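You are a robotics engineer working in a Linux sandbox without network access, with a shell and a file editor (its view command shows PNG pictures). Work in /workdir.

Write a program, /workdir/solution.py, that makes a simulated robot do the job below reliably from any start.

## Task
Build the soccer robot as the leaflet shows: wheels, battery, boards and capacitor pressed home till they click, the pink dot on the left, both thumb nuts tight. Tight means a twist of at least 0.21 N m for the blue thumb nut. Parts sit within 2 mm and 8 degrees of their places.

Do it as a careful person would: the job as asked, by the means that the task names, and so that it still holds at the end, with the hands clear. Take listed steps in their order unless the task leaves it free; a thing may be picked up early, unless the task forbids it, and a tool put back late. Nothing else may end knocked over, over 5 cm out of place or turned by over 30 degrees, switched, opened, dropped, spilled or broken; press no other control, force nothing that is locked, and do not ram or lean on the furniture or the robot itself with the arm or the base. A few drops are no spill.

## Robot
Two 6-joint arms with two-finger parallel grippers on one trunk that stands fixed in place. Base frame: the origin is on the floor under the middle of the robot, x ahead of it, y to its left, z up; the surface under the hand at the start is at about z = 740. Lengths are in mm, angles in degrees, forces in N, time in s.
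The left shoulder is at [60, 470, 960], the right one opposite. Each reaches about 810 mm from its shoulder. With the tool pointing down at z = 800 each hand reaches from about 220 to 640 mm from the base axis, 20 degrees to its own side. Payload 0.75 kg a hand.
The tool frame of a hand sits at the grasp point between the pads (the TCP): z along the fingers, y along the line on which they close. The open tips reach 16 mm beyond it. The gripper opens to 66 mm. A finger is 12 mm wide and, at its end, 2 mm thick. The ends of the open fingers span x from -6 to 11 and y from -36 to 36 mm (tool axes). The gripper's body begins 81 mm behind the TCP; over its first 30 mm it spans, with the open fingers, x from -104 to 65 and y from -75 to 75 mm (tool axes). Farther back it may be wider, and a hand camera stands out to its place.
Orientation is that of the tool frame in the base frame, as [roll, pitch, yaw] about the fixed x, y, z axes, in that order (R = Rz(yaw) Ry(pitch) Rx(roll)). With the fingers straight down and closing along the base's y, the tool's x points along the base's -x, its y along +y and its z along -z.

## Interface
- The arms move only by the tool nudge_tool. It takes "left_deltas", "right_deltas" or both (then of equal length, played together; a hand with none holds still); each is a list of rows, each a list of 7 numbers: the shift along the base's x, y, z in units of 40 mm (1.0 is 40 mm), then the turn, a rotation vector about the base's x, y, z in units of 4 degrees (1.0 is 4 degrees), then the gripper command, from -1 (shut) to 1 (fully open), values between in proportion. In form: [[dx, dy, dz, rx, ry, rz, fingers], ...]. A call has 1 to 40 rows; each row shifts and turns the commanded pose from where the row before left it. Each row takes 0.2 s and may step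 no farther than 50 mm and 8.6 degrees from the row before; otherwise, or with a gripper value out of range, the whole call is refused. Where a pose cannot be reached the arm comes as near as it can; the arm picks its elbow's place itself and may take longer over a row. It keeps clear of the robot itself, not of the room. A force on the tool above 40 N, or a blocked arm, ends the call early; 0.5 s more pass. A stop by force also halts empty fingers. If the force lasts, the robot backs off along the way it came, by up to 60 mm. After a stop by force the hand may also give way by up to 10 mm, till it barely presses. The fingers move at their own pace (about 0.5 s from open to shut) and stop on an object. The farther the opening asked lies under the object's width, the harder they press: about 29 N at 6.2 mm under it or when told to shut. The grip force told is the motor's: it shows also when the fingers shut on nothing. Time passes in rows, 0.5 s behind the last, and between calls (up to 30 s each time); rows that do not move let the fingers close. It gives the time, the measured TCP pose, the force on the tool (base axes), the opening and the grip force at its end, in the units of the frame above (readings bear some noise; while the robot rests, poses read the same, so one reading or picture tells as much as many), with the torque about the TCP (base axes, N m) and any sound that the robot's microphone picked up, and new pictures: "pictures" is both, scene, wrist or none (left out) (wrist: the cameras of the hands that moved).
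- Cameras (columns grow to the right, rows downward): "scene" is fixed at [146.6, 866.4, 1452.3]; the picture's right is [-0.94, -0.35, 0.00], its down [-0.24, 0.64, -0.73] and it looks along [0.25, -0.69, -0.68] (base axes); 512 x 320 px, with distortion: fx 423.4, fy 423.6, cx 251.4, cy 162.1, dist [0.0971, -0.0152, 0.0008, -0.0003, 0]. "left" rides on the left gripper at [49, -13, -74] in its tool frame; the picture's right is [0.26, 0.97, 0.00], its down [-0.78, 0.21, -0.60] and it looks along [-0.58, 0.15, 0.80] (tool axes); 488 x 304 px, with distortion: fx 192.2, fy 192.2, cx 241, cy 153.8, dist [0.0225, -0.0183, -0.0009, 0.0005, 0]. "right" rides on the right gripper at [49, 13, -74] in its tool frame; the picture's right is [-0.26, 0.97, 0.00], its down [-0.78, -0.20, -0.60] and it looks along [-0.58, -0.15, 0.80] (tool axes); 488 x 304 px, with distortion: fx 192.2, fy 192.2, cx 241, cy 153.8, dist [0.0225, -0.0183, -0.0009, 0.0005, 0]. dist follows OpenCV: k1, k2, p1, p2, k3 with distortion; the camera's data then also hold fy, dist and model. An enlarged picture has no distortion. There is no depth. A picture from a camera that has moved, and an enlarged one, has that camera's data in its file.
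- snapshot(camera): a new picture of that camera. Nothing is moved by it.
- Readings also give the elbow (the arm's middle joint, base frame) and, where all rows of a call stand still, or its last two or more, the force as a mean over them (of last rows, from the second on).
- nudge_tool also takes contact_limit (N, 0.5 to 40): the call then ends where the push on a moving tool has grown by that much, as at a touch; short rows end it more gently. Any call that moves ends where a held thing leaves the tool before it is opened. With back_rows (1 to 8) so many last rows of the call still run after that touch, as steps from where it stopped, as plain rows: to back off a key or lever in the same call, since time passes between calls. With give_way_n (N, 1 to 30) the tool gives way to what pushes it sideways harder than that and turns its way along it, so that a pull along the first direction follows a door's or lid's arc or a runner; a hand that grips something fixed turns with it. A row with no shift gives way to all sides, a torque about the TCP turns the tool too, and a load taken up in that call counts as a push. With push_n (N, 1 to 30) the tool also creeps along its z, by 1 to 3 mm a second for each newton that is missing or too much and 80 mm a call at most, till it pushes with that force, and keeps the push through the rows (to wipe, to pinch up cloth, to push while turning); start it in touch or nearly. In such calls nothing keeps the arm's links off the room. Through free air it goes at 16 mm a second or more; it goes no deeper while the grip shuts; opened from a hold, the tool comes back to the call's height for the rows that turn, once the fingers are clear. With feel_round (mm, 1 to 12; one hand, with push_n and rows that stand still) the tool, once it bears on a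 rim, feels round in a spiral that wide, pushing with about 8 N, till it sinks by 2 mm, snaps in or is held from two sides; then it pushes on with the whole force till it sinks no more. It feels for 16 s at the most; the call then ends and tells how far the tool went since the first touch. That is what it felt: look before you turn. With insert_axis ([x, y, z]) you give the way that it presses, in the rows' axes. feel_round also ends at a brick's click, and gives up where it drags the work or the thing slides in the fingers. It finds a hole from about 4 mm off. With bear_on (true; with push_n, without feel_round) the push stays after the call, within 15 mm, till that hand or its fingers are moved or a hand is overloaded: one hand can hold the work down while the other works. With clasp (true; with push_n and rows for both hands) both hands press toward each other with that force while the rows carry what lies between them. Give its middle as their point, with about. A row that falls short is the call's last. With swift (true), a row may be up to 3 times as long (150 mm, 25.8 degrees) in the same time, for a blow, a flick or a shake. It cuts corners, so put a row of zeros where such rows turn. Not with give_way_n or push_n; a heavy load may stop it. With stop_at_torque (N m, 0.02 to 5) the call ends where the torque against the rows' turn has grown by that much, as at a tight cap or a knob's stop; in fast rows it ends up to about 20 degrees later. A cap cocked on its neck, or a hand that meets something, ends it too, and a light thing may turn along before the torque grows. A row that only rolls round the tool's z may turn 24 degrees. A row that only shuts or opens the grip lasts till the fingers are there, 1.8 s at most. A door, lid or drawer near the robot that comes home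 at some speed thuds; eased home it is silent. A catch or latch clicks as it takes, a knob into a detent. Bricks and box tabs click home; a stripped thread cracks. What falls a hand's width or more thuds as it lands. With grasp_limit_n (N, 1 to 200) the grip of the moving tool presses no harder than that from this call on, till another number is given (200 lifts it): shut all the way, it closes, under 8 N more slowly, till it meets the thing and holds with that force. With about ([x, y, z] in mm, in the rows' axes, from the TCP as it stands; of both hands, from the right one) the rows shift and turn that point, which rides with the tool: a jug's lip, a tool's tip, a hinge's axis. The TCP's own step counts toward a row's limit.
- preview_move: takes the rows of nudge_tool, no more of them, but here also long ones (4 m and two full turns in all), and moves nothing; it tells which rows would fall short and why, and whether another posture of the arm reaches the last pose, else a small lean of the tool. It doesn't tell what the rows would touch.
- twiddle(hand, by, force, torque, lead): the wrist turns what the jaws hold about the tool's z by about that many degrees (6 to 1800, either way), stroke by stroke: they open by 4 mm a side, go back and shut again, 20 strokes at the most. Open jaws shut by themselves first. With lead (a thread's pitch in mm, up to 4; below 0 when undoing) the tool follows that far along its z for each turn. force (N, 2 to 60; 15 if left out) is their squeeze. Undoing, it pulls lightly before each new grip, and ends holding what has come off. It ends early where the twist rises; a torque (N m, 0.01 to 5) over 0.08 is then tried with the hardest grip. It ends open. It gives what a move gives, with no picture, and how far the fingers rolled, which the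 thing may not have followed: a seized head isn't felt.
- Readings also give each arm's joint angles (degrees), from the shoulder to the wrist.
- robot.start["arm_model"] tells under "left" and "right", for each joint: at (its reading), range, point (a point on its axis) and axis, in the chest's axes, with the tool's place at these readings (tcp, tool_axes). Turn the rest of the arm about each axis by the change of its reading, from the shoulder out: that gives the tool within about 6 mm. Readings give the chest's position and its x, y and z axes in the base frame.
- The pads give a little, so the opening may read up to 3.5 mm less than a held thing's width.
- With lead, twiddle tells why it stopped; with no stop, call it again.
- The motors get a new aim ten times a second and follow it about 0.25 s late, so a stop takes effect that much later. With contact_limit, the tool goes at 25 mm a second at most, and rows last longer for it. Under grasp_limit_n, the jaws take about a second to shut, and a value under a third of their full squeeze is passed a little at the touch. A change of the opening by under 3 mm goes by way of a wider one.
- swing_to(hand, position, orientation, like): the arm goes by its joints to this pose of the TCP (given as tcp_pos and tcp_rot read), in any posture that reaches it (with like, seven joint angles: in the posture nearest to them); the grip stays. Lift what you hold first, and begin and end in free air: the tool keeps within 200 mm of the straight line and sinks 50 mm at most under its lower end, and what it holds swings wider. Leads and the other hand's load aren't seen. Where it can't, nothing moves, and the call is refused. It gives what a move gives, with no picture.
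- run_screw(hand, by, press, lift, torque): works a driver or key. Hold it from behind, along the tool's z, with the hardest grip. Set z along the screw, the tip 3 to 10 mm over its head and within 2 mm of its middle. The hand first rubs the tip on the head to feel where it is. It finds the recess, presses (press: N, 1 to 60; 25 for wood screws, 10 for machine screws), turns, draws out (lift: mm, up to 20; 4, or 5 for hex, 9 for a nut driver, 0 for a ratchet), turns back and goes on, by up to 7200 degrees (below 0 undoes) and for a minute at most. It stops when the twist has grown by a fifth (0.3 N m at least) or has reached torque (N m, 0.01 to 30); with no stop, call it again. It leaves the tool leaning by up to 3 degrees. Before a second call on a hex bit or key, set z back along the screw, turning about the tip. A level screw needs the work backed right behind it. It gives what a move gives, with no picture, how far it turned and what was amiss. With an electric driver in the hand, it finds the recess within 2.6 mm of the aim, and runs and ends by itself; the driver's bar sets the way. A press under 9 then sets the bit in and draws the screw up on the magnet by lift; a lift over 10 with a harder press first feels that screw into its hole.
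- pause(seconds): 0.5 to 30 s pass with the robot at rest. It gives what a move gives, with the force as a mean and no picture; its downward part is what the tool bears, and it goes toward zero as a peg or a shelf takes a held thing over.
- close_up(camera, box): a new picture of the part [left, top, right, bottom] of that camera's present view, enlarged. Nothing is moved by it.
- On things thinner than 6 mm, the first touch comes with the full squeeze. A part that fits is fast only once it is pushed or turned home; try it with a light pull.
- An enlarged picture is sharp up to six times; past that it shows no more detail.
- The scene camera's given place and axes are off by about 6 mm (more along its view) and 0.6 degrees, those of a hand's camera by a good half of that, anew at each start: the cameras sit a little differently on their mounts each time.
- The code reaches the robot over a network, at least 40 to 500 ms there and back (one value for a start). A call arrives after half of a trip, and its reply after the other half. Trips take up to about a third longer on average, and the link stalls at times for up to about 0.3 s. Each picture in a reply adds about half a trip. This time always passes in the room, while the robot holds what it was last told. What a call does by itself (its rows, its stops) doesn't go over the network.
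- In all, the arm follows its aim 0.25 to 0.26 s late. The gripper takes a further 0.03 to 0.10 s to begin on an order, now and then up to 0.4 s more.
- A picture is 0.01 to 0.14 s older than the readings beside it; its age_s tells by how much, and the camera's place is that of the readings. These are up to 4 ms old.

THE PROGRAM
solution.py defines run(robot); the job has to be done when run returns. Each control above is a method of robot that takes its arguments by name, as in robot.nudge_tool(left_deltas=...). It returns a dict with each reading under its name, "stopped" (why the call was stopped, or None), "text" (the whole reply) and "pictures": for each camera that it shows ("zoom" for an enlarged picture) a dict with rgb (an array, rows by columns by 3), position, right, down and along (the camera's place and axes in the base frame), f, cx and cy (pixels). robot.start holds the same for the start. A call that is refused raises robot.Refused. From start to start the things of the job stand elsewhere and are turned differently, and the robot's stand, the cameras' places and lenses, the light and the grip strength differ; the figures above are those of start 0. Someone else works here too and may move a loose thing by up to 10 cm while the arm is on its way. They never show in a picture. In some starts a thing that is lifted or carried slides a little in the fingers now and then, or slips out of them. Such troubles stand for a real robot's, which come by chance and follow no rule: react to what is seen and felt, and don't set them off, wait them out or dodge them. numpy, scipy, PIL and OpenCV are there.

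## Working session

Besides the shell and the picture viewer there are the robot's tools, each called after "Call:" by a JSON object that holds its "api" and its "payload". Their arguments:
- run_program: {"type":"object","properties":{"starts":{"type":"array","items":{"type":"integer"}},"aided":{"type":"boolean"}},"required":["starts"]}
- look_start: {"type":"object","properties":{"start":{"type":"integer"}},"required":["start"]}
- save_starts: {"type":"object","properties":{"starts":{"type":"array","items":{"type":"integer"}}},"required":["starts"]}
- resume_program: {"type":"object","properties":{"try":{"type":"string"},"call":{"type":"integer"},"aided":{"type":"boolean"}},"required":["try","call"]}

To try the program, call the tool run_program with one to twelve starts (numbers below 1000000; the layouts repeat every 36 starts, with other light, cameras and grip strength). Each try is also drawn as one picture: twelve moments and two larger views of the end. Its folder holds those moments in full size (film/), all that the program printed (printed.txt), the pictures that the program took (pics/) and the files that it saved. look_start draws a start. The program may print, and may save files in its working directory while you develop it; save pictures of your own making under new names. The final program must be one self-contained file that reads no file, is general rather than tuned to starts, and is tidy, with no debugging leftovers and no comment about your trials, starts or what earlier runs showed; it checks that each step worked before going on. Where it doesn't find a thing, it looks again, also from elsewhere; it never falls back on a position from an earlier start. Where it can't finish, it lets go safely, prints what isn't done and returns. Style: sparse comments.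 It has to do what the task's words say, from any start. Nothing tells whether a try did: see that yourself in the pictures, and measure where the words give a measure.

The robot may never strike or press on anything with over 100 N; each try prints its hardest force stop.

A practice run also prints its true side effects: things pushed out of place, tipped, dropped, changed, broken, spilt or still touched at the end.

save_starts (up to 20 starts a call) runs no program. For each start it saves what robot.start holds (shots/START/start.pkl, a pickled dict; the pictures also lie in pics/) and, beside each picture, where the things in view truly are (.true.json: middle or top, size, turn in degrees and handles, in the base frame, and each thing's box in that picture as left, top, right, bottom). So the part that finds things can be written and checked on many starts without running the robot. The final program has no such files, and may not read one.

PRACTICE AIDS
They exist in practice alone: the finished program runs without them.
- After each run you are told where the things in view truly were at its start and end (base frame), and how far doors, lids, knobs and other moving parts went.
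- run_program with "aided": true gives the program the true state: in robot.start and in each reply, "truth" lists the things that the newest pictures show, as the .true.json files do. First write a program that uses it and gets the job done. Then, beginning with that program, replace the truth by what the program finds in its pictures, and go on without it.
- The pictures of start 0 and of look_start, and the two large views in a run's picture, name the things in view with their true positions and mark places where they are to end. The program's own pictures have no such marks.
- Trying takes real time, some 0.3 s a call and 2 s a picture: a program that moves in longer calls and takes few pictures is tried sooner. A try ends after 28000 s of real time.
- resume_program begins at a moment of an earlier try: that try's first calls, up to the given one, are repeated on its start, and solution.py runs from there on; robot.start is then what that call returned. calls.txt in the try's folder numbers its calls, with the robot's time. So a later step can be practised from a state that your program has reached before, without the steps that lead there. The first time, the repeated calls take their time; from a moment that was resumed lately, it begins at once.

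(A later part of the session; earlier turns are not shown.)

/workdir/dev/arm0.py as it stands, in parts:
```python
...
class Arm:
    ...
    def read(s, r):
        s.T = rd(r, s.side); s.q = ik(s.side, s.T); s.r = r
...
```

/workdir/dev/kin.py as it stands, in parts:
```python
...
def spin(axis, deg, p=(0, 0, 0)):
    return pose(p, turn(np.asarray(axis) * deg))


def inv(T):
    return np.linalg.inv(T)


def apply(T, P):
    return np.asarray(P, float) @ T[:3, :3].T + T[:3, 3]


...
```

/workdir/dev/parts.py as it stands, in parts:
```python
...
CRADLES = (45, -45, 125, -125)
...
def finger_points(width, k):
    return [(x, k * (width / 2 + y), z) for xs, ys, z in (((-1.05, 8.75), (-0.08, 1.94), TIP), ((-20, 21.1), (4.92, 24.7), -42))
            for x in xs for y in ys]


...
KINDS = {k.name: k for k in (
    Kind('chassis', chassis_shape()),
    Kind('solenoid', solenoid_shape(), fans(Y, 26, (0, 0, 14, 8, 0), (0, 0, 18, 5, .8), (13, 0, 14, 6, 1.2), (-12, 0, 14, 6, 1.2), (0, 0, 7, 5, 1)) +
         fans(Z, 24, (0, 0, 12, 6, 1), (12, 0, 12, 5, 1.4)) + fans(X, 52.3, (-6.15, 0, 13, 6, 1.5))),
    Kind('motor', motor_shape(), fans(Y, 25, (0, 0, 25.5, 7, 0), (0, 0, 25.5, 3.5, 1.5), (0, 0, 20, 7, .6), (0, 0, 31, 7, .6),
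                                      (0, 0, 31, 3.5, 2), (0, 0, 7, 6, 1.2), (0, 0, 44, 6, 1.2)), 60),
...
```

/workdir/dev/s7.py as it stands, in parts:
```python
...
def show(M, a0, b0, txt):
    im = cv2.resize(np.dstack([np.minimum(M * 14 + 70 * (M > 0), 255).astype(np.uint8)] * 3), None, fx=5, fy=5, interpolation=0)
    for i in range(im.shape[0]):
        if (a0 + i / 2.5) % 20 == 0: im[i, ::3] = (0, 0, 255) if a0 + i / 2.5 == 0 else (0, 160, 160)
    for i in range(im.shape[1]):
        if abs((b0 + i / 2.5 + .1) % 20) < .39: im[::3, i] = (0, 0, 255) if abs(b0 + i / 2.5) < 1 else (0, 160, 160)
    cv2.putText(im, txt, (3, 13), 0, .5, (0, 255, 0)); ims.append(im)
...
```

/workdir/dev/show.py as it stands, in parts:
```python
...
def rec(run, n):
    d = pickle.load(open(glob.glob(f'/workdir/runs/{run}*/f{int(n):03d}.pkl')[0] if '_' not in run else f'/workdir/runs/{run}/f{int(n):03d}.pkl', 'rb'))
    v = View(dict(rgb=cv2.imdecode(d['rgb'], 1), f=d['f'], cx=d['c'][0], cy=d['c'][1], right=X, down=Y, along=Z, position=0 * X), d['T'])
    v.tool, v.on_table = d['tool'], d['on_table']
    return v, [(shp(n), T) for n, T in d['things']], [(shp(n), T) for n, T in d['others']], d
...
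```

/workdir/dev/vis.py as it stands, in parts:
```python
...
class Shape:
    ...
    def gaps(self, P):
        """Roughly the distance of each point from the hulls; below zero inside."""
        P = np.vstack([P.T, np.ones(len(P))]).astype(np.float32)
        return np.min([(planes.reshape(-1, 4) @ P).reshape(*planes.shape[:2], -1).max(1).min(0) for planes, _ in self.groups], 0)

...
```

Call:
{"api": "run_program", "payload": {"starts": [37,39,40,41,42,43,44,45,46,47], "aided": true}}

```text
start 37: the program ran to its end; ended at 1306 s after 752 calls; force stops 1, the hardest at 40 N; side effects: none; picture: runs/042_start37/film.png
truly, at the start (base frame, mm): gear motor middle [505.0, 156.0, 774.0], turned -176.0 degrees; gear motor middle [332.0, 356.0, 774.0], turned 5.0 degrees; gear motor middle [566.0, 224.0, 774.0], turned 70.0 degrees; gear motor middle [332.0, 168.0, 774.0], turned 88.0 degrees; kicker solenoid middle [718.0, 388.0, 752.0], turned 66.0 degrees; green circuit deck middle [562.0, -245.0, 762.0], turned 93.0 degrees; black marker bar middle [365.0, -215.0, 756.0], turned -90.0 degrees; white spacer middle [314.0, 232.0, 760.0], turned -145.0 degrees; white spacer middle [372.0, -331.0, 760.0], turned 128.0 degrees; yellow robot wheel middle [401.0, 188.0, 748.0], turned 153.0 degrees; yellow robot wheel middle [402.0, 278.0, 748.0], turned -103.0 degrees; yellow robot wheel middle [400.0, 398.0, 748.0], turned 91.0 degrees; yellow robot wheel middle [627.0, 330.0, 748.0], turned -33.0 degrees; orange battery middle [553.0, -407.0, 753.0], turned -152.0 degrees; red driver board middle [444.0, -153.0, 768.0], turned -90.0 degrees; blue control board middle [444.0, -229.0, 768.0], turned -90.0 degrees
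truly, at the end (base frame, mm): gear motor middle [463.0, -12.0, 789.0], turned 145.0 degrees; gear motor middle [545.0, -5.0, 788.0], turned 46.0 degrees; gear motor middle [544.0, 86.0, 789.0], turned 135.0 degrees; gear motor middle [463.0, 92.0, 788.0], turned 35.0 degrees; kicker solenoid middle [446.0, 39.0, 786.0], turned -90.0 degrees; green circuit deck middle [296.0, 89.0, 747.0], turned 16.0 degrees; black marker bar middle [365.0, -215.0, 756.0], turned -90.0 degrees; white spacer middle [314.0, 232.0, 760.0], turned -145.0 degrees; white spacer middle [372.0, -331.0, 760.0], turned 128.0 degrees; yellow robot wheel middle [565.0, -25.0, 788.0], turned -135.0 degrees; yellow robot wheel middle [447.0, -36.0, 789.0], turned -35.0 degrees; yellow robot wheel middle [446.0, 116.0, 788.0], turned 35.0 degrees; yellow robot wheel middle [564.0, 106.0, 789.0], turned -44.0 degrees; orange battery middle [553.0, -407.0, 753.0], turned -152.0 degrees; red driver board middle [444.0, -153.0, 768.0], turned -90.0 degrees; blue control board middle [444.0, -229.0, 768.0], turned -90.0 degrees
e Missing('the %s is nowhere to be seen' % name)
<run_path>.Missing: the deck is nowhere to be seen

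start 39: the program ran to its end; ended at 1095 s after 634 calls; force stops 0; side effects: bot motor is still touched; picture: runs/042_start39/film.png
truly, at the start (base frame, mm): gear motor middle [319.0, 413.0, 774.0], turned -17.0 degrees; gear motor middle [296.0, 338.0, 774.0], turned 38.0 degrees; gear motor middle [632.0, 25.0, 774.0], turned 142.0 degrees; gear motor middle [670.0, 337.0, 774.0], turned 121.0 degrees; kicker solenoid middle [568.0, 257.0, 752.0], turned -9.0 degrees; green circuit deck middle [575.0, -198.0, 766.0], turned 21.0 degrees; black marker bar middle [357.0, -212.0, 756.0], turned -92.0 degrees; white spacer middle [612.0, 194.0, 760.0], turned 29.0 degrees; yellow robot wheel middle [390.0, 211.0, 748.0], turned -56.0 degrees; yellow robot wheel middle [392.0, 327.0, 748.0], turned -1.0 degrees; yellow robot wheel middle [405.0, 439.0, 748.0], turned -124.0 degrees; yellow robot wheel middle [613.0, 418.0, 748.0], turned -112.0 degrees; orange battery middle [588.0, -419.0, 753.0], turned 34.0 degrees; red driver board middle [444.0, -153.0, 768.0], turned -90.0 degrees; blue control board middle [444.0, -229.0, 768.0], turned -90.0 degrees; black capacitor middle [437.0, -315.0, 766.0], turned -164.0 degrees
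truly, at the end (base frame, mm): gear motor middle [465.0, 93.0, 789.0], turned -146.0 degrees; gear motor middle [464.0, -9.0, 827.0], turned -71.0 degrees; gear motor middle [632.0, 25.0, 774.0], turned 142.0 degrees; gear motor middle [546.0, 84.0, 789.0], turned 134.0 degrees; kicker solenoid middle [447.0, 41.0, 786.0], turned -91.0 degrees; green circuit deck middle [575.0, -198.0, 766.0], turned 21.0 degrees; black marker bar middle [357.0, -212.0, 756.0], turned -92.0 degrees; white spacer middle [612.0, 194.0, 760.0], turned 29.0 degrees; white spacer middle [310.0, 180.0, 760.0], turned -149.0 degrees; yellow robot wheel middle [390.0, 211.0, 748.0], turned -56.0 degrees; yellow robot wheel middle [392.0, 327.0, 748.0], turned -1.0 degrees; yellow robot wheel middle [405.0, 439.0, 748.0], turned -124.0 degrees; yellow robot wheel middle [613.0, 418.0, 748.0], turned -112.0 degrees; orange battery middle [588.0, -419.0, 753.0], turned 34.0 degrees; red driver board middle [444.0, -153.0, 768.0], turned -90.0 degrees; blue control board middle [444.0, -229.0, 768.0], turned -90.0 degrees

start 40: the program ran to its end; ended at 1329 s after 609 calls; force stops 0; side effects: bot deck is still touched; picture: runs/042_start40/film.png
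truly, at the start (base frame, mm): gear motor middle [607.0, 97.0, 774.0], turned -83.0 degrees; gear motor middle [516.0, 333.0, 774.0], turned -102.0 degrees; gear motor middle [698.0, 277.0, 774.0], turned -18.0 degrees; gear motor middle [514.0, 493.0, 774.0], turned 149.0 degrees; kicker solenoid middle [423.0, 172.0, 753.0], turned 118.0 degrees; green circuit deck middle [500.0, -188.0, 766.0], turned -177.0 degrees; black marker bar middle [310.0, -218.0, 756.0], turned -87.0 degrees; white spacer middle [290.0, 72.0, 760.0], turned -111.0 degrees; white spacer middle [525.0, 174.0, 760.0], turned 50.0 degrees; yellow robot wheel middle [289.0, 202.0, 748.0], turned 29.0 degrees; yellow robot wheel middle [350.0, 288.0, 748.0], turned -93.0 degrees; yellow robot wheel middle [309.0, 364.0, 748.0], turned 175.0 degrees; yellow robot wheel middle [356.0, 497.0, 748.0], turned -70.0 degrees; orange battery middle [546.0, -372.0, 753.0], turned 118.0 degrees; red driver board middle [394.0, -153.0, 768.0], turned -90.0 degrees; blue control board middle [394.0, -229.0, 768.0], turned -90.0 degrees
truly, at the end (base frame, mm): gear motor middle [414.0, -12.0, 789.0], turned -35.0 degrees; gear motor middle [496.0, 86.0, 788.0], turned -45.0 degrees; kicker solenoid middle [397.0, 40.0, 786.0], turned -90.0 degrees; green circuit deck middle [454.0, 41.0, 895.0], turned -90.0 degrees; black marker bar middle [310.0, -218.0, 756.0], turned -87.0 degrees; white spacer middle [525.0, 173.0, 760.0], turned 47.0 degrees; yellow robot wheel middle [397.0, 116.0, 788.0], turned -145.0 degrees; yellow robot wheel middle [516.0, 106.0, 788.0], turned 135.0 degrees; yellow robot wheel middle [516.0, -25.0, 788.0], turned -135.0 degrees; yellow robot wheel middle [397.0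, -36.0, 789.0], turned 145.0 degrees; orange battery middle [546.0, -372.0, 753.0], turned 118.0 degrees; red driver board middle [394.0, -153.0, 768.0], turned -90.0 degrees; black capacitor middle [368.0, -281.0, 762.0], turned -42.0 degrees; blue thumb nut middle [347.0, 118.0, 747.0], turned 161.0 degrees; blue thumb nut middle [340.0, -67.0, 747.0], turned -42.0 degrees; robot base plate middle [459.0, 40.0, 820.0], turned -90.0 degrees

start 41: the program ran to its end; ended at 1008 s after 636 calls; force stops 2, the hardest at 40 N; side effects: bot motor is still touched; bot base is still touched; picture: runs/042_start41/film.png
truly, at the start (base frame, mm): gear motor middle [696.0, 320.0, 774.0], turned 61.0 degrees; gear motor middle [591.0, 398.0, 774.0], turned 168.0 degrees; gear motor middle [478.0, 419.0, 774.0], turned 38.0 degrees; gear motor middle [365.0, 214.0, 774.0], turned -177.0 degrees; kicker solenoid middle [684.0, 177.0, 752.0], turned -6.0 degrees; green circuit deck middle [633.0, -135.0, 766.0], turned -90.0 degrees; black marker bar middle [408.0, -162.0, 756.0], turned -92.0 degrees; white spacer middle [587.0, 216.0, 760.0], turned -158.0 degrees; white spacer middle [448.0, -19.0, 760.0], turned 6.0 degrees; yellow robot wheel middle [422.0, 255.0, 748.0], turned -88.0 degrees; yellow robot wheel middle [397.0, 401.0, 748.0], turned 38.0 degrees; yellow robot wheel middle [415.0, 528.0, 748.0], turned -126.0 degrees; yellow robot wheel middle [613.0, 468.0, 748.0], turned -159.0 degrees; orange battery middle [641.0, -319.0, 753.0], turned -88.0 degrees; red driver board middle [494.0, -103.0, 768.0], turned -90.0 degrees; blue control board middle [494.0, -179.0, 768.0], turned -90.0 degrees
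truly, at the end (base frame, mm): gear motor middle [512.0, 38.0, 789.0], turned -37.0 degrees; gear motor middle [596.0, 133.0, 800.0], turned -45.0 degrees; gear motor middle [516.0, 143.0, 788.0], turned 33.0 degrees; gear motor middle [365.0, 214.0, 774.0], turned -177.0 degrees; kicker solenoid middle [496.0, 91.0, 786.0], turned -92.0 degrees; green circuit deck middle [633.0, -135.0, 766.0], turned -90.0 degrees; black marker bar middle [408.0, -162.0, 756.0], turned -92.0 degrees; white spacer middle [587.0, 216.0, 760.0], turned -158.0 degrees; white spacer middle [358.0, -6.0, 760.0], turned 7.0 degrees; yellow robot wheel middle [422.0, 255.0, 748.0], turned -88.0 degrees; yellow robot wheel middle [397.0, 401.0, 748.0], turned 38.0 degrees; yellow robot wheel middle [415.0, 528.0, 748.0], turned -126.0 degrees; yellow robot wheel middle [613.0, 468.0, 748.0], turned -159.0 degrees; orange battery middle [641.0, -319.0, 753.0], turned -88.0 degrees; red driver board middle [494.0, -103.0, 768.0], turned -90.0 degrees; blue control board middle [494.0, -179.0, 768.0], turned -90.0 degrees

start 42: the program ran to its end; ended at 1067 s after 647 calls; force stops 0; side effects: bot motor is still touched; picture: runs/042_start42/film.png
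truly, at the start (base frame, mm): gear motor middle [375.0, 383.0, 774.0], turned -51.0 degrees; gear motor middle [641.0, 508.0, 774.0], turned 171.0 degrees; gear motor middle [348.0, 275.0, 774.0], turned 35.0 degrees; gear motor middle [689.0, 397.0, 774.0], turned 153.0 degrees; kicker solenoid middle [625.0, 252.0, 752.0], turned -97.0 degrees; green circuit deck middle [653.0, -219.0, 766.0], turned -163.0 degrees; black marker bar middle [415.0, -215.0, 756.0], turned -90.0 degrees; white spacer middle [431.0, -85.0, 760.0], turned -14.0 degrees; white spacer middle [536.0, -86.0, 760.0], turned -155.0 degrees; yellow robot wheel middle [383.0, 198.0, 748.0], turned 120.0 degrees; yellow robot wheel middle [441.0, 287.0, 748.0], turned -94.0 degrees; yellow robot wheel middle [498.0, 533.0, 748.0], turned -155.0 degrees; yellow robot wheel middle [602.0, 367.0, 748.0], turned 101.0 degrees; orange battery middle [708.0, -433.0, 753.0], turned 84.0 degrees; red driver board middle [494.0, -153.0, 768.0], turned -90.0 degrees; blue control board middle [494.0, -229.0, 768.0], turned -90.0 degrees
truly, at the end (base frame, mm): gear motor middle [375.0, 383.0, 774.0], turned -51.0 degrees; gear motor middle [599.0, 80.0, 833.0], turned 134.0 degrees; gear motor middle [512.0, -12.0, 788.0], turned 143.0 degrees; gear motor middle [515.0, 93.0, 788.0], turned -147.0 degrees; kicker solenoid middle [496.0, 41.0, 786.0], turned -92.0 degrees; green circuit deck middle [653.0, -219.0, 766.0], turned -163.0 degrees; black marker bar middle [415.0, -215.0, 756.0], turned -90.0 degrees; white spacer middle [431.0, -85.0, 760.0], turned -14.0 degrees; white spacer middle [536.0, -86.0, 760.0], turned -155.0 degrees; yellow robot wheel middle [383.0, 198.0, 748.0],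 turned 120.0 degrees; yellow robot wheel middle [441.0, 287.0, 748.0], turned -94.0 degrees; yellow robot wheel middle [498.0, 533.0, 748.0], turned -155.0 degrees; yellow robot wheel middle [602.0, 367.0, 748.0], turned 101.0 degrees; orange battery middle [708.0, -433.0, 753.0], turned 84.0 degrees; red driver board middle [494.0, -153.0, 768.0], turned -90.0 degrees; blue control board middle [494.0, -229.0, 768.0], turned -90.0 degrees

start 43: the program ran to its end; ended at 806 s after 450 calls; force stops 3, the hardest at 44 N; side effects: bot motor is still touched; picture: runs/042_start43/film.png
truly, at the start (base frame, mm): gear motor middle [320.0, 156.0, 774.0], turned -171.0 degrees; gear motor middle [547.0, 389.0, 752.0], turned 94.0 degrees; gear motor middle [705.0, 267.0, 774.0], turned -87.0 degrees; gear motor middle [592.0, 208.0, 774.0], turned -148.0 degrees; kicker solenoid middle [650.0, 105.0, 752.0], turned 56.0 degrees; green circuit deck middle [618.0, -177.0, 765.0], turned 176.0 degrees; black marker bar middle [365.0, -215.0, 756.0], turned -90.0 degrees; white spacer middle [576.0, 365.0, 760.0], turned -110.0 degrees; white spacer middle [354.0, 14.0, 760.0], turned 23.0 degrees; yellow robot wheel middle [404.0, 186.0, 748.0], turned -60.0 degrees; yellow robot wheel middle [371.0, 319.0, 748.0], turned 118.0 degrees; yellow robot wheel middle [406.0, 480.0, 748.0], turned 74.0 degrees; yellow robot wheel middle [592.0, 295.0, 748.0], turned 156.0 degrees; orange battery middle [566.0, -321.0, 753.0], turned 11.0 degrees; red driver board middle [444.0, -153.0, 768.0], turned -90.0 degrees; blue control board middle [444.0, -229.0, 768.0], turned -90.0 degrees
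truly, at the end (base frame, mm): gear motor middle [465.0, 92.0, 828.0], turned -150.0 degrees; gear motor middle [462.0, -12.0, 788.0], turned -36.0 degrees; gear motor middle [705.0, 267.0, 774.0], turned -87.0 degrees; gear motor middle [592.0, 208.0, 774.0], turned -148.0 degrees; kicker solenoid middle [447.0, 40.0, 786.0], turned -91.0 degrees; green circuit deck middle [618.0, -177.0, 765.0], turned 176.0 degrees; black marker bar middle [365.0, -215.0, 756.0], turned -90.0 degrees; white spacer middle [576.0, 365.0, 760.0], turned -110.0 degrees; white spacer middle [354.0, 14.0, 760.0], turned 23.0 degrees; yellow robot wheel middle [404.0, 186.0, 748.0], turned -60.0 degrees; yellow robot wheel middle [371.0, 319.0, 748.0], turned 118.0 degrees; yellow robot wheel middle [406.0, 480.0, 748.0], turned 74.0 degrees; yellow robot wheel middle [592.0, 295.0, 748.0], turned 156.0 degrees; orange battery middle [566.0, -321.0, 753.0], turned 11.0 degrees; black capacitor middle [474.0, -300.0, 762.0], turned -153.0 degrees; blue thumb nut middle [371.0, 97.0, 747.0], turned -132.0 degrees

start 44: the program ran to its end; ended at 969 s after 579 calls; force stops 2, the hardest at 40 N; side effects: bot wheel is still touched; picture: runs/042_start44/film.png
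truly, at the start (base frame, mm): gear motor middle [401.0, 314.0, 774.0], turned 83.0 degrees; gear motor middle [625.0, 269.0, 774.0], turned 176.0 degrees; gear motor middle [580.0, -115.0, 774.0], turned 113.0 degrees; gear motor middle [290.0, -164.0, 774.0], turned 34.0 degrees; kicker solenoid middle [336.0, 345.0, 752.0], turned 112.0 degrees; green circuit deck middle [532.0, -297.0, 765.0], turned -176.0 degrees; black marker bar middle [307.0, -363.0, 756.0], turned -95.0 degrees; white spacer middle [333.0, 282.0, 760.0], turned -102.0 degrees; white spacer middle [305.0, -113.0, 760.0], turned 31.0 degrees; yellow robot wheel middle [287.0, 94.0, 748.0], turned 48.0 degrees; yellow robot wheel middle [377.0, 128.0, 748.0], turned -84.0 degrees; yellow robot wheel middle [272.0, 204.0, 748.0], turned 164.0 degrees; yellow robot wheel middle [535.0, 233.0, 748.0], turned -168.0 degrees; orange battery middle [589.0, -459.0, 753.0], turned -91.0 degrees; red driver board middle [394.0, -303.0, 768.0], turned -90.0 degrees; blue control board middle [394.0, -379.0, 768.0], turned -90.0 degrees
truly, at the end (base frame, mm): gear motor middle [412.0, -162.0, 788.0], turned 145.0 degrees; gear motor middle [496.0, -65.0, 789.0], turned 135.0 degrees; gear motor middle [413.0, -56.0, 788.0], turned -145.0 degrees; gear motor middle [494.0, -155.0, 788.0], turned -136.0 degrees; kicker solenoid middle [396.0, -109.0, 786.0], turned -90.0 degrees; green circuit deck middle [532.0, -297.0, 765.0], turned -176.0 degrees; black marker bar middle [307.0, -363.0, 756.0], turned -95.0 degrees; white spacer middle [333.0, 282.0, 760.0], turned -102.0 degrees; white spacer middle [305.0, -113.0, 760.0], turned 31.0 degrees; yellow robot wheel middle [397.0, -33.0, 788.0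], turned 35.0 degrees; yellow robot wheel middle [381.0, 115.0, 748.0], turned -78.0 degrees; yellow robot wheel middle [546.0, -195.0, 786.0], turned 43.0 degrees; yellow robot wheel middle [535.0, 233.0, 748.0], turned -168.0 degrees; orange battery middle [589.0, -459.0, 753.0], turned -91.0 degrees; red driver board middle [394.0, -303.0, 768.0], turned -90.0 degrees; blue control board middle [394.0, -379.0, 768.0], turned -90.0 degrees

start 45: the program ran to its end; ended at 831 s after 551 calls; force stops 0; side effects: bot motor is still touched; picture: runs/042_start45/film.png
truly, at the start (base frame, mm): gear motor middle [482.0, 208.0, 774.0], turned -83.0 degrees; gear motor middle [487.0, 438.0, 774.0], turned -107.0 degrees; gear motor middle [583.0, 140.0, 774.0], turned 165.0 degrees; gear motor middle [573.0, 13.0, 774.0], turned 175.0 degrees; kicker solenoid middle [565.0, -44.0, 752.0], turned 86.0 degrees; green circuit deck middle [534.0, -184.0, 764.0], turned -77.0 degrees; black marker bar middle [315.0, -165.0, 756.0], turned -90.0 degrees; white spacer middle [374.0, 386.0, 760.0], turned 169.0 degrees; white spacer middle [377.0, -32.0, 760.0], turned 61.0 degrees; yellow robot wheel middle [293.0, 214.0, 748.0], turned -74.0 degrees; yellow robot wheel middle [294.0, 354.0, 748.0], turned -10.0 degrees; yellow robot wheel middle [310.0, 491.0, 748.0], turned 13.0 degrees; yellow robot wheel middle [683.0, 372.0, 748.0], turned 15.0 degrees; orange battery middle [581.0, -350.0, 753.0], turned -144.0 degrees; red driver board middle [394.0, -103.0, 768.0], turned -90.0 degrees; blue control board middle [394.0, -179.0, 768.0], turned -90.0 degrees
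truly, at the end (base frame, mm): gear motor middle [415.0, 37.0, 829.0], turned -31.0 degrees; gear motor middle [487.0, 438.0, 774.0], turned -107.0 degrees; gear motor middle [583.0, 140.0, 774.0], turned 165.0 degrees; gear motor middle [573.0, 13.0, 774.0], turned 175.0 degrees; kicker solenoid middle [396.0, 88.0, 786.0], turned -88.0 degrees; green circuit deck middle [534.0, -184.0, 764.0], turned -77.0 degrees; black marker bar middle [315.0, -165.0, 756.0], turned -90.0 degrees; white spacer middle [374.0, 386.0, 760.0], turned 169.0 degrees; white spacer middle [260.0, 21.0, 760.0], turned 63.0 degrees; yellow robot wheel middle [293.0, 214.0, 748.0], turned -74.0 degrees; yellow robot wheel middle [294.0, 354.0, 748.0], turned -10.0 degrees; yellow robot wheel middle [310.0, 491.0, 748.0], turned 13.0 degrees; yellow robot wheel middle [683.0, 372.0, 748.0], turned 15.0 degrees; orange battery middle [581.0, -350.0, 753.0], turned -144.0 degrees; red driver board middle [394.0, -103.0, 768.0], turned -90.0 degrees; blue control board middle [394.0, -179.0, 768.0], turned -90.0 degrees

start 46: the program ran to its end; ended at 606 s after 354 calls; force stops 0; side effects: bot motor is still touched; picture: runs/042_start46/film.png
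truly, at the start (base frame, mm): gear motor middle [309.0, 412.0, 774.0], turned 118.0 degrees; gear motor middle [687.0, 363.0, 774.0], turned 58.0 degrees; gear motor middle [628.0, -18.0, 774.0], turned 27.0 degrees; gear motor middle [484.0, 388.0, 774.0], turned 62.0 degrees; kicker solenoid middle [594.0, 139.0, 752.0], turned 61.0 degrees; green circuit deck middle [549.0, -206.0, 766.0], turned -93.0 degrees; black marker bar middle [315.0, -265.0, 756.0], turned -90.0 degrees; white spacer middle [492.0, 201.0, 760.0], turned -123.0 degrees; white spacer middle [513.0, 109.0, 760.0], turned -8.0 degrees; yellow robot wheel middle [318.0, 179.0, 748.0], turned 75.0 degrees; yellow robot wheel middle [308.0, 263.0, 748.0], turned 11.0 degrees; yellow robot wheel middle [304.0, 341.0, 748.0], turned -81.0 degrees; yellow robot wheel middle [584.0, 340.0, 748.0], turned -2.0 degrees; orange battery middle [615.0, -385.0, 753.0], turned 173.0 degrees; red driver board middle [394.0, -203.0, 768.0], turned -90.0 degrees; blue control board middle [394.0, -279.0, 768.0], turned -90.0 degrees
truly, at the end (base frame, mm): gear motor middle [309.0, 412.0, 774.0], turned 118.0 degrees; gear motor middle [497.0, 31.0, 828.0], turned 133.0 degrees; gear motor middle [628.0, -18.0, 774.0], turned 27.0 degrees; gear motor middle [484.0, 388.0, 774.0], turned 62.0 degrees; kicker solenoid middle [396.0, -9.0, 786.0], turned -91.0 degrees; green circuit deck middle [549.0, -206.0, 766.0], turned -93.0 degrees; black marker bar middle [315.0, -265.0, 756.0], turned -90.0 degrees; white spacer middle [492.0, 201.0, 760.0], turned -123.0 degrees; white spacer middle [513.0, 109.0, 760.0], turned -8.0 degrees; yellow robot wheel middle [318.0, 179.0, 748.0], turned 75.0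 degrees; yellow robot wheel middle [308.0, 263.0, 748.0], turned 11.0 degrees; yellow robot wheel middle [304.0, 341.0, 748.0], turned -81.0 degrees; yellow robot wheel middle [584.0, 340.0, 748.0], turned -2.0 degrees; orange battery middle [615.0, -385.0, 753.0], turned 173.0 degrees; red driver board middle [394.0, -203.0, 768.0], turned -90.0 degrees; blue control board middle [394.0, -279.0, 768.0], turned -90.0 degrees

start 47: the program ran to its end; ended at 522 s after 370 calls; force stops 0; side effects: bot motor is still touched; picture: runs/042_start47/film.png
truly, at the start (base frame, mm): gear motor middle [500.0, 427.0, 774.0], turned 72.0 degrees; gear motor middle [430.0, 355.0, 778.0], turned 119.0 degrees; gear motor middle [292.0, 174.0, 774.0], turned 169.0 degrees; gear motor middle [585.0, 53.0, 774.0], turned 53.0 degrees; kicker solenoid middle [566.0, 127.0, 752.0], turned -104.0 degrees; green circuit deck middle [533.0, -235.0, 766.0], turned -90.0 degrees; black marker bar middle [305.0, -262.0, 756.0], turned -95.0 degrees; white spacer middle [517.0, 235.0, 760.0], turned 69.0 degrees; white spacer middle [359.0, -135.0, 760.0], turned 51.0 degrees; yellow robot wheel middle [371.0, 142.0, 748.0], turned -42.0 degrees; yellow robot wheel middle [311.0, 280.0, 748.0], turned -118.0 degrees; yellow robot wheel middle [359.0, 441.0, 748.0], turned -77.0 degrees; yellow robot wheel middle [628.0, 333.0, 748.0], turned 33.0 degrees; orange battery middle [541.0, -472.0, 753.0], turned 33.0 degrees; red driver board middle [394.0, -203.0, 768.0], turned -90.0 degrees; blue control board middle [394.0, -279.0, 768.0], turned -90.0 degrees
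truly, at the end (base frame, mm): gear motor middle [500.0, 427.0, 774.0], turned 72.0 degrees; gear motor middle [430.0, 355.0, 778.0], turned 119.0 degrees; gear motor middle [498.0, -51.0, 830.0], turned 46.0 degrees; gear motor middle [585.0, 53.0, 774.0], turned 53.0 degrees; kicker solenoid middle [396.0, -11.0, 786.0], turned -88.0 degrees; green circuit deck middle [533.0, -235.0, 766.0], turned -90.0 degrees; black marker bar middle [305.0, -262.0, 756.0], turned -95.0 degrees; white spacer middle [517.0, 235.0, 760.0], turned 69.0 degrees; white spacer middle [404.0, -578.0, 760.0], turned 86.0 degrees; yellow robot wheel middle [371.0, 142.0, 748.0], turned -42.0 degrees; yellow robot wheel middle [311.0, 280.0, 748.0], turned -118.0 degrees; yellow robot wheel middle [359.0, 441.0, 748.0], turned -77.0 degrees; yellow robot wheel middle [628.0, 333.0, 748.0], turned 33.0 degrees; orange battery middle [541.0, -472.0, 753.0], turned 33.0 degrees; red driver board middle [394.0, -203.0, 768.0], turned -90.0 degrees; blue control board middle [394.0, -279.0, 768.0], turned -90.0 degrees
```

```bash
cd /workdir; for r in runs/042_*; do echo "== $r $(grep SAVED $r/log.txt | tail -1)"; grep "TROUBLE\|ENOUGH\|Error\|refound\|relocated" $r/log.txt | cut -c1-150; done
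```

```text
== runs/042_start37 920 SAVED 12 call 551 min 23 cpu 127 rss 462
981 TROUBLE the chassis is not where it was
1010 relocated 0.8 [-1.1  0.6  0.  -0.3  0.1  0.1]
1034 TROUBLE the chassis is not where it was
1058 relocated 0.9 [-0.  -0.4  0.1  0.  -0.  -0. ]
1071 TROUBLE the deck slipped out
== runs/042_start39 978 SAVED 18 call 578 min 27 cpu 206 rss 956
592 TROUBLE the motor does not go in
731 TROUBLE the motor does not go in
868 TROUBLE the motor does not go in
1094.0 ENOUGH TROUBLE a short step leaves the reach of the arm
== runs/042_start40 1111 SAVED 12 call 527 min 28 cpu 137 rss 467
1180 TROUBLE the chassis is not where it was
1214 relocated 0.8 [ 0.9  1.2 -0.1 -0.4  0.2  0.1]
1222 TROUBLE a pose is out of reach
1270 TROUBLE the chassis is not where it was
1302 relocated 0.8 [-0.9 -1.6 -0.1  0.6 -0.3 -0.1]
1327.3 ENOUGH TROUBLE the chassis is not where it was
== runs/042_start41 672 SAVED 18 call 403 min 17 cpu 71 rss 466
532 TROUBLE the motor does not sit in its place
812 TROUBLE the motor does not go in
899 TROUBLE the left arm was stopped: stopped in row 13 (left hand): the force on the tool passed its limit at 40 N (the readings are from after the s
1008.0 ENOUGH TROUBLE the left arm was stopped: stopped in row 13 (left hand): the force on the tool passed its limit at 40 N (the readings are from a
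== runs/042_start42 469 SAVED 18 call 257 min 13 cpu 72 rss 459
637 TROUBLE the motor does not go in
764 TROUBLE the motor does not go in
926 TROUBLE the motor does not go in
1066.6 ENOUGH TROUBLE the motor does not go in
== runs/042_start43 396 SAVED 19 call 233 min 12 cpu 78 rss 462
502 TROUBLE the left arm was stopped: stopped in row 4 (left hand): the force on the tool passed its limit at 41 N (the readings are from after the st
574 TROUBLE the left arm was stopped: stopped in row 5 (left hand): the force on the tool passed its limit at 44 N (the readings are from after the st
656 TROUBLE the left arm was stopped: stopped in row 15 (left hand): the force on the tool passed its limit at 44 N (the readings are from after the s
805.8 ENOUGH TROUBLE the motor does not go in
== runs/042_start44 769 SAVED 15 call 437 min 20 cpu 118 rss 462
637 TROUBLE the wheel is not in the grip
702 TROUBLE the left arm was stopped: stopped in row 4 (left hand): the force on the tool passed its limit at 40 N (the readings are from after the st
712 TROUBLE the wheel slipped out
969.1 ENOUGH TROUBLE the wheel does not go in
== runs/042_start45 321 SAVED 20 call 199 min 9 cpu 45 rss 308
460 TROUBLE the motor does not go in
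571 TROUBLE the motor does not go in
692 TROUBLE the motor does not go in
830.9 ENOUGH TROUBLE the motor does not go in
== runs/042_start46 319 SAVED 20 call 176 min 9 cpu 61 rss 317
463 TROUBLE the motor does not go in
604 TROUBLE the motor does not go in
606 TROUBLE no free way for the left arm
605.7 ENOUGH TROUBLE no free way for the left arm
== runs/042_start47 270 SAVED 20 call 177 min 9 cpu 70 rss 311
401 TROUBLE the motor does not go in
521 TROUBLE the motor does not go in
522 TROUBLE no free way for the right arm
522.0 ENOUGH TROUBLE no free way for the right arm
```

```bash
cd /workdir && W=175 ./tl 042_start47 270 365 "sight"
```

```text
270 #46 find 0.88 [-0.1 0.7 -0.5] [-1.6 0.6 0.8] sd 0.96 T396,-11,786 E394,-12,785
270 after [-0.1 0.7 -0.5 -1.6 0.6 0.8] [0.6 1. 0.7 0.9 0.5 0.5]
270 SAVED 20 call 177 min 9 cpu 70 rss 311
270 WAY motor right 6.2 True None [0.9 0 -0.5 -5.9 0 32.4]
284 #47 find 0.93 [1.6 2.6 -0.5] [0.2 0.1 0 ] sd 5.0 T292,174,774 E291,175,773
286 #48 find 0.89 [0 0 0.3] [0.1 0 0 ] sd 2.0 T292,174,774 E291,175,774
289 gripped motor 23.8 25 [-0.8 -0.8 -1. -0.3 -0.1 0.1]
291 #49 find 0.82 [-1.4 -1.7 -0.1] [-1. -0.1 -0.4] sd 1.99 T294,173,817 E294,175,817
291 WAY motor right 3.3 True None [0.7 0.6 -0.5 -4.2 -2.6 33.5]
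301 #51 find 0.97 [0.1 0 0 ] [-0.5 -0.4 -0.4] sd 1.01 T494,-56,827 E492,-59,824
301 aim [1. 1.4 -16.9 0.6 0.6 1. ] [0.4 0.4 1.1 1.5 1.5 0.5]
308 watch 8 1.6 0.5 0.8 191.1 [48.5 -51.1 -71. ] [9. -5.4 -99.4]
309 #53 find 0.98 [0 0 0.3] [0.2 0.2 -0.1] sd 1.03 T495,-55,827 E493,-57,824
309 #55 find 0.86 [2.3 -0.2 0.4] [0.2 0.2 -0.1] sd 1.06 T495,-55,827 E495,-59,824
309 news [2.3 -0.2 0.4 0.2 0.2 -0.1] 13.7 [0.1 0 0.4 0.3 0.2 -0.1]
309 aim [0.2 1. -19. 0.2 0.2 1.2] [0.3 0.3 0.5 1. 1. 0.4]
310 near 10.5 [-0.4 1.7 0 ] [0.2 0 0.5] [-15.4 -9.5 0.7]
310 #57 find 0.97 [0 0 -0.] [-0.4 -0.4 0.2] sd 1.02 T495,-57,818 E492,-59,816
310 #59 find 0.80 [1.4 -1.6 -0.3] [0.3 0.3 -0.2] sd 1.06 T495,-57,818 E495,-62,815
310 news [1.4 -1.6 -0.3 0.3 0.3 -0.2] 4.4 [0 -0.1 0.4 0.2 0.3 -0.1]
310 aim [0.2 2.4 -10.5 0.3 0.3 0.4] [0.3 0.3 0.5 1. 1. 0.4]
312 near 3.6 [0.1 0.8 0 ] [0.3 0.2 0.1] [-18.5 -12.1 0.5]
313 near 0.1 [0 1. -0.] [0.3 0.1 -0.1] [-17.4 -11.7 0.9]
314 down 15.6 16.0 [-1.2 -0.6 0 0.1 0.6 -0.1] [-1.6 -1.7 2. ] 
315 down 13.1 9.3 [0.7 3.2 0 0.4 -0.2 0.2] [5.5 4. 1.8] 
316 down 5.0 5.2 [-0.9 0.7 0 0.1 0.2 0.1] [-17.5 -11.5 4.3] 
317 down 2.5 5.1 [-1.2 0.1 0 -0.2 0.1 0.4] [-11.1 -9.4 5.6] 
318 down 0.6 5.1 [-1.2 0 0 -0.2 0.2 0.3] [-13.8 -10.2 7.4] 
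322 rocked 5.0 [-1.3 0 0 -0.4 0 0.6] [-14.5 -9.3 7.2] 
323 down 0.5 5.0 [-1.3 0 0 -0.2 0.2 0.5] [-17.5 -13.5 7.3] 
323 #61 find 0.93 [0 0.1 -0.1] [-0.4 -0.4 0.2] sd 1.02 T496,-54,795 E494,-56,793
323 #63 find 0.81 [0.2 -0.2 0.7] [1. 1. 0.1] sd 1.13 T496,-54,795 E495,-57,793
323 news [0.2 -0.2 0.7 1. 0.9 0.1] 2.1 [0 0 0.2 0.8 0.8 0.1]
323 aim [-0.1 0.5 0 -0.1 -0.1 1.6] [0.3 0.3 0.6 1. 1. 0.4]
323 left 5.3 [-0.1 0.5 0 -0.1 -0.1 1.6] [-17.5 -13.5 7.3] 
325 down 2.8 5.2 [-0.1 0.2 0 0 -0.3 0.8] [-11.8 -9.2 6.1] 
326 down 0.7 5.2 [-0.1 0.1 0 0 -0.1 0.6] [-10.9 -10.5 8.6] 
327 down -1.3 5.2 [-0.2 0.1 0 -0.1 -0.1 0.6] [-21.5 -16.4 11.2] 
331 rocked 4.8 [-0.3 -0.2 0 -0.1 -0.3 0.7] [-17.1 -11.9 9.5] 
333 down -1.7 4.7 [-0.4 -0.4 0 -0.1 -0.3 0.6] [-23.1 -19.2 11.9] 
333 #65 find 0.94 [0 0 -0.1] [-1.3 -1.4 -0.2] sd 1.0 T496,-53,795 E494,-55,793
333 #67 find 0.88 [0.3 -0.2 0.8] [1.2 1.2 0 ] sd 1.12 T496,-53,795 E495,-56,793
333 news [0.3 -0.2 0.8 1.2 1.2 0 ] 3.0 [0 0 0.2 0.9 1. 0 ]
333 aim [-0.1 0.2 0 0.4 0.4 0.9] [0.3 0.3 0.6 1. 1. 0.4]
333 left 5.2 [-0.1 0.3 0 0.4 0.4 0.9] [-23.1 -19.2 11.9] 
335 #69 find 0.97 [0 0 -0.3] [-0.8 -0.9 -0.1] sd 1.0 T496,-53,827 E493,-55,824
335 #71 find 0.84 [1.4 -1.4 0 ] [0 0 -0.3] sd 1.04 T496,-53,827 E496,-58,824
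335 news [1.4 -1.5 0 0 0 -0.3] 4.4 [0 -0.1 0.4 0 0 -0.1]
335 aim [-0.3 0 -19. 0.9 0.9 1.2] [0.3 0.3 0.5 0.9 0.9 0.3]
337 near 10.5 [-0.2 1.7 0 ] [0 1. 0.8] [18.8 13.5 -4.6]
337 #73 find 0.96 [0 0 -0.3] [-0.3 -0.4 0.1] sd 0.99 T495,-55,818 E493,-57,816
337 #75 find 0.85 [1.6 -1.4 -0.6] [0.3 0.4 -0.1] sd 1.05 T495,-55,818 E495,-60,815
337 news [1.6 -1.5 -0.6 0.4 0.3 -0.2] 4.4 [0 0 0.3 0.3 0.4 -0.1]
337 aim [0.5 1.8 -10.6 0.5 0.5 0.9] [0.3 0.3 0.5 1. 0.9 0.3]
339 near 5.1 [-0.6 1.9 0 ] [-0.4 1.4 0.7] [20.2 12.9 -3.9]
340 near 1.2 [0.4 -1.7 0 ] [0.1 0.2 0 ] [-17.3 -11.8 0.2]
341 #77 find 0.96 [-0.1 0.1 -0.4] [-0.1 -0.2 0.1] sd 1.01 T497,-54,826 E495,-56,824
341 #79 find 0.82 [1.5 -1.5 0.1] [0.2 0.3 -0.3] sd 1.07 T497,-53,826 E497,-58,823
341 news [1.5 -1.6 0.1 0.2 0.2 -0.3] 5.4 [0 -0.1 0.5 0.2 0.2 -0.1]
341 aim [-1. 0.5 -18.6 0.1 0.1 0.1] [0.3 0.3 0.5 1. 0.9 0.3]
343 near 10.5 [0.4 0.7 0 ] [0.2 0.3 0.2] [17.5 11.1 -4. ]
343 #81 find 0.97 [0 0.1 -0.4] [-0.2 -0.3 0.2] sd 1.01 T495,-54,818 E493,-56,816
343 #83 find 0.82 [1.2 -1.4 -0.4] [0.4 0.4 -0.2] sd 1.06 T495,-53,818 E495,-58,815
343 news [1.1 -1.4 -0.4 0.4 0.4 -0.2] 3.3 [0 0 0.3 0.3 0.4 -0.1]
343 aim [0.5 0.6 -10.1 0.2 0.2 0.1] [0.3 0.3 0.5 1. 0.9 0.3]
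344 near 5.8 [0.7 1.1 0 ] [0.1 0.6 0.4] [19.3 12.8 -3.9]
345 near 1.7 [0 0.1 0 ] [-0.4 1.1 0.7] [16. 10.6 -5.3]
346 down 17.2 14.9 [0.9 1.1 0 -0.1 0 0.1] [-17.5 -11.3 0.8] 
347 down 12.4 12.1 [0.7 0.6 0 0 0.1 0.2] [-5.9 -5.8 2.3] 
348 down 9.6 9.1 [0.6 1.4 0 0 -0.1 0.2] [-6.1 -4.8 2. ] 
349 down 5.0 5.6 [0.8 1.6 0 0.2 0 0 ] [-14.3 -10.7 6. ] 
350 down 2.5 5.5 [0.5 1.3 0 0.1 0.1 0.1] [-3.3 -6.3 7.2] 
351 down 1.0 5.5 [0.3 1.2 0 0 0 0.2] [4.6 -0.7 10 ] 
356 rocked 5.2 [0 0.7 0 -0.2 -0.6 0.5] [-5.1 -5.2 9.6] 
357 down 0.7 5.1 [-0.2 0.7 0 0 -0.4 0.4] [2.3 -1.4 10.9] 
357 #85 find 0.93 [0 0 0.] [-0.8 -0.9 0.1] sd 0.99 T496,-53,796 E494,-55,794
357 #87 find 0.79 [0.8 -0.9 0.4] [1. 1. 0.1] sd 1.14 T496,-53,796 E495,-57,793
357 news [0.8 -0.9 0.4 1. 1. 0.1] 4.5 [0 0 0.3 0.8 0.9 0.1]
357 aim [0.3 0.5 0 0 0 0.4] [0.3 0.3 0.6 1. 1. 0.4]
357 left 6.2 [0.3 0.5 0 0 0 0.4] [2.3 -1.4 10.9] 
358 down 3.7 6.3 [0.5 0.6 0 0 0 0.4] [-9. -7.6 6.8] 
359 down 1.8 6.3 [0.5 0.6 0 0.1 0.1 0.3] [-20.7 -16.6 6.9] 
360 down -0.2 6.2 [0.5 0.5 0 -0.1 -0.2 0.2] [-23.8 -18.5 10.8] 
362 down -2.3 6.1 [0.4 0.2 0 -0.1 -0.3 0.1] [-25.8 -21.7 13.1] 
```

```bash
cd /workdir && cat dev/show.py | head -20; ./py dev/show.py 042_start47 61 63 x2; sed -n 21,50p dev/parts.py; sed -n 96,107p dev/parts.py
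```

```text
# show.py RUN n n RUN2 n ... : overlays of fit records -> v/m.png
exec(open('/workdir/dev/tools.py').read())
def shp(n): return KINDS[n].shape if isinstance(n, str) else palm(n[1]) if n[0] == 'palm' else fingers_shape(round(n[1], 1))
def rec(run, n):
    d = pickle.load(open(glob.glob(f'/workdir/runs/{run}*/f{int(n):03d}.pkl')[0] if '_' not in run else f'/workdir/runs/{run}/f{int(n):03d}.pkl', 'rb'))
    v = View(dict(rgb=cv2.imdecode(d['rgb'], 1), f=d['f'], cx=d['c'][0], cy=d['c'][1], right=X, down=Y, along=Z, position=0 * X), d['T'])
    v.tool, v.on_table = d['tool'], d['on_table']
    return v, [(shp(n), T) for n, T in d['things']], [(shp(n), T) for n, T in d['others']], d
if __name__ == '__main__':
    ims = []; k = 1; raw = False; run = sys.argv[1]
    for n in sys.argv[2:]:
        if n == 'x2': k = 2; continue
        if n == 'raw': raw = not raw; continue
        if '_' in n: run = n; continue
        v, things, others, d = rec(run, n)
        ims.append(overlay(v, [] if raw else things, k, others, '#%s %s %.2f' % (n, d['tag'], d['share'])))
    sheet(ims, min(len(ims), 3 if k == 1 else 2))
def wall(s, a, b, at, thick, height, T=EYE):
    """A black wall from x=a to b with its inner face at y=at and a lead-in along its top."""
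    section = ((at, 0), (at + thick, 0), (at + thick, height), (at + 0.75 * thick, height), (at, height - 1.9))
    s.hull([(x, y, z) for x in (a, b) for y, z in section], 'black', T)


def chassis_shape():
    s = Shape()
    half = [(-73, 50), (-20.3, 86.9), (0, 90), (18, 88), (34, 83), (83, 34), (88, 18)]
    s.prism(half + [(90, 0)] + [(x, -y) for x, y in half], -4, 0, 'plate', edges=False)
    for a in CRADLES:
        T = spin(Z, a - 90)
        s.box(-8, 8, 29.2, 80.6, 0, 0.5, 'mat', T)
        wall(s, -7, 7, 29.2, -2.6, 17.5, T)
        for k in (1, -1):
            for u in (36.5, 73.5):
                wall(s, u - 3.4, u + 3.4, k * 13.1, k * 2.6, 17.4, spin(Z, a))
            wall(s, k * 5.2, k * 12.8, 80.6, 2.6, 15.2, T)
    wall(s, -15.9, 15.9, 27.7, -2.6, 8.7, spin(Z, 90))
    for k in (1, -1):
        wall(s, -35.8, -27.7, k * 13.35, k * 2.6, 8.5)
        wall(s, -68.3, -60.2, k * 13.35, k * 2.6, 8.5)
        wall(s, k * 4.6, k * 15.9, 68.3, 2.6, 8.7, spin(Z, 90))
    for x, y in RODS:
        s.prism(polygon(6.95, 6), 0, 26.5, 'brass', pose((x, y, 0)))
        s.cyl(3, 26.5, ROD_TOP - 1.5, 'steel', pose((x, y, 0)), 's')
    s.prism(polygon(5.15, 6), 0, 26.5, 'brass', pose((70, 0, 0)))
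    return s.done()


def motor_shape():
    s = Shape()
    s.cyl(12.25, 0, 4, 'black')
    s.cyl(12.3, 4, 10.4, 'steel', edges='s')
    s.cyl(12.45, 10.4, 23.8, 'yellow')
    s.cyl(12.3, 23.8, 31, 'steel', edges='s')
    s.cyl(12.5, 31, 50, 'steel', edges='ts')
    s.cyl(4, 50, 57, 'brass')
    s.cyl(2, 57, 68, 'steel', edges='s')
    return s.done()
```

View /workdir/v/m.png

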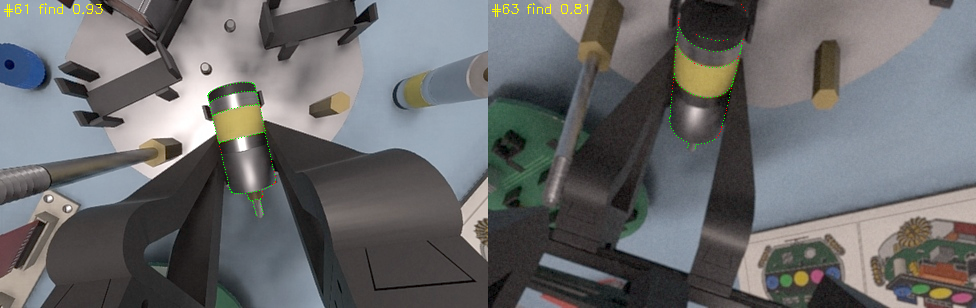

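```bash
cd /workdir && cat > dev/x2.py <<'E'
exec(open('/workdir/dev/show.py').read().split("if __name__")[0])
for run,n in zip(sys.argv[1::2],sys.argv[2::2]):
    v,things,others,d=rec(run,n)
    C=[T for s,T in others if s is KINDS['chassis'].shape][0]
    F,Ft=[(s,T) for (s,T),(nm,_) in zip(others,d['others']) if nm[0]=='fingers' and T is v.tool or nm[0]=='fingers' and np.allclose(T,v.tool)][0]
    M=inv(C)@things[0][1]
    a=min(CRADLES,key=lambda a:np.linalg.norm(apply(spin(Z,a),(30,0,14))-M[:3,3]))
    K=inv(C@spin(Z,a))
    print(run,n,a,'motor ends',apply(K@things[0][1],[(0,0,0),(0,0,50)]).ravel())
    print(' tool',(K@Ft)[:3,3],'z',(K@Ft)[:3,2],'y',(K@Ft)[:3,1])
    for k in (1,-1): print('  ',apply(K@Ft,np.array(finger_points(24,k))[[0,2,4,6]]).round(1).tolist())
    P=apply(inv(Ft)@C,KINDS['chassis'].points); g=F.gaps(P); print('  gap',g.min(),apply(K@Ft,P[g.argmin()]))
E
./py dev/x2.py 042_start47 61; for s in 45 46 42 39 43 41; do echo == $s; grep "WAY motor\| left [-0-9]\|SAVED" runs/042_start$s/log.txt | tr -s ' ' | awk '$2=="WAY"{printf "\n%s",$0} $2=="left"{printf " %s",$3} $2=="SAVED"{printf " OK"}' | cut -c1-150 | awk 'NR%2==1' | head -8; done
```

```text
042_start47 61 -45 motor ends [29.93  0.82 17.81 79.9  -0.64 18.72]
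 tool [63.22 -0.35 22.27] z [-0.48  0.15 -0.87] y [0.02 0.99 0.16]
   [[57.0, 13.8, 10.1], [48.4, 13.3, 14.8], [101.2, 11.2, 51.8], [65.1, 9.0, 71.3]]
   [[56.4, -9.7, 6.4], [47.8, -10.3, 11.0], [100.4, -22.2, 46.5], [64.3, -24.4, 66.0]]
  gap 1.324902 [ 70.25 -15.7   16.88]
== 45
 OK
286 WAY solenoid left 0.0 True None [-0. 0. -1. 2.9 -0.2 21.7] -0.1 OK
348 WAY motor left 2.6 True None [-0.8 -0.3 -0.5 5.4 2.6 33.1] 5.7 5.9 6.7 6.4 6.7 6.6
572 WAY motor left 12.9 True None [-0.8 -0.3 -0.6 5. 2.4 33.1] 6.5 6.3 6.9 7.0 6.8 6.5
== 46
 OK
319 WAY motor left 7.0 True None [ 0.9 0. -0.5 -5.9 0. 32.4]
464 WAY motor left 9.3 True None [ 0.8 -0.1 -0.6 -3.1 0.4 32.3] 9.8 9.7 10.6 10.5 10.4 10.8
606 WAY motor left 11.5 None right [ 0.8 -0.1 -0.6 -2.4 0.3 32.3]
== 42
 OK
234 WAY solenoid left 1.7 True None [ 0.2 0. -1. 3.1 0.1 21. ] -0.2 OK
311 WAY motor left 2.7 True None [ 0.2 0.8 -0.5 -0.9 -5.6 31.6] 1.7 1.5 OK
390 WAY motor left 9.8 None right [-0.1 -0.1 -1. -0.5 -0.6 53.2]
469 WAY motor left 11.5 True None [ 0.9 0. -0.5 -9. 0. 34.1]
638 WAY motor left 9.8 True None [ 0.8 0.2 -0.5 -7.7 -1.8 34.7] 10.0 10.1 10.3 10.6 10.8 10.8
927 WAY motor left 20.5 True None [ 0.8 0.2 -0.5 -7.7 -1.8 34.9] 10.1 10.1 10.5 10.7 11.9 11.9
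== 39
 OK
325 WAY solenoid left 0.3 True None [-0. 0. -1. 3. -0. 20.3] -0.4 OK
391 WAY motor left 5.7 True None [ 0.1 -0.6 -0.8 -1.7 8.8 25.8] 4.3 3.7 OK
478 WAY motor left 2.7 True None [ 0.9 0. -0.5 -9. -0.1 35.4] 6.7 6.7 7.3 7.5 8.2 8.4
732 WAY motor left 13.4 True None [ 0.8 0. -0.5 -7.8 -0. 35.4] 8.1 8.2 7.2 7.2 7.4 7.5
922 WAY motor right 6.5 True None [-0. 0.8 0.7 0.1 -7.6 17.9] 4.2 3.5 OK
1006 WAY motor left 10.0 None right [-0.2 0. -1. 4.1 -0.1 33.2]
== 43
 OK
261 WAY solenoid left 0.1 True None [ 0. 0. -1. 3. 0. 21.6]
321 WAY motor left 1.0 True None [-1. 0. -0. 8.6 0. 28.5]
396 WAY motor left 7.5 True None [-0.6 0. -0.8 7.8 0. 24.7]
507 WAY motor left 11.1 True None [-0.7 -0. -0.8 7. 0. 24. ] 5.2 4.1
661 WAY motor left 21.4 True None [-0.6 -0. -0.8 6.7 0.2 23.8] 7.6 7.3 8.0 8.5 9.1 9.4
== 41
 OK
286 WAY solenoid left 0.1 True None [ 0.2 0. -1. -4.3 0. 21. ]
344 WAY motor left 6.5 True None [ 0.9 0. -0.5 -5.9 0. 32.4]
532 WAY motor left 1.0 True None [ 1. 0. 0. -8.6 0. 22.5]
600 WAY motor left 6.6 True None [ 0.9 0. -0.5 -5.9 0. 32.4]
672 WAY motor left 11.3 True None [-0.9 0. -0.5 9. 0. 34.1]
813 WAY motor left 9.7 True None [-0.6 -0.6 -0.5 4.6 5. 34.6] 10.7 11.0 10.7
```

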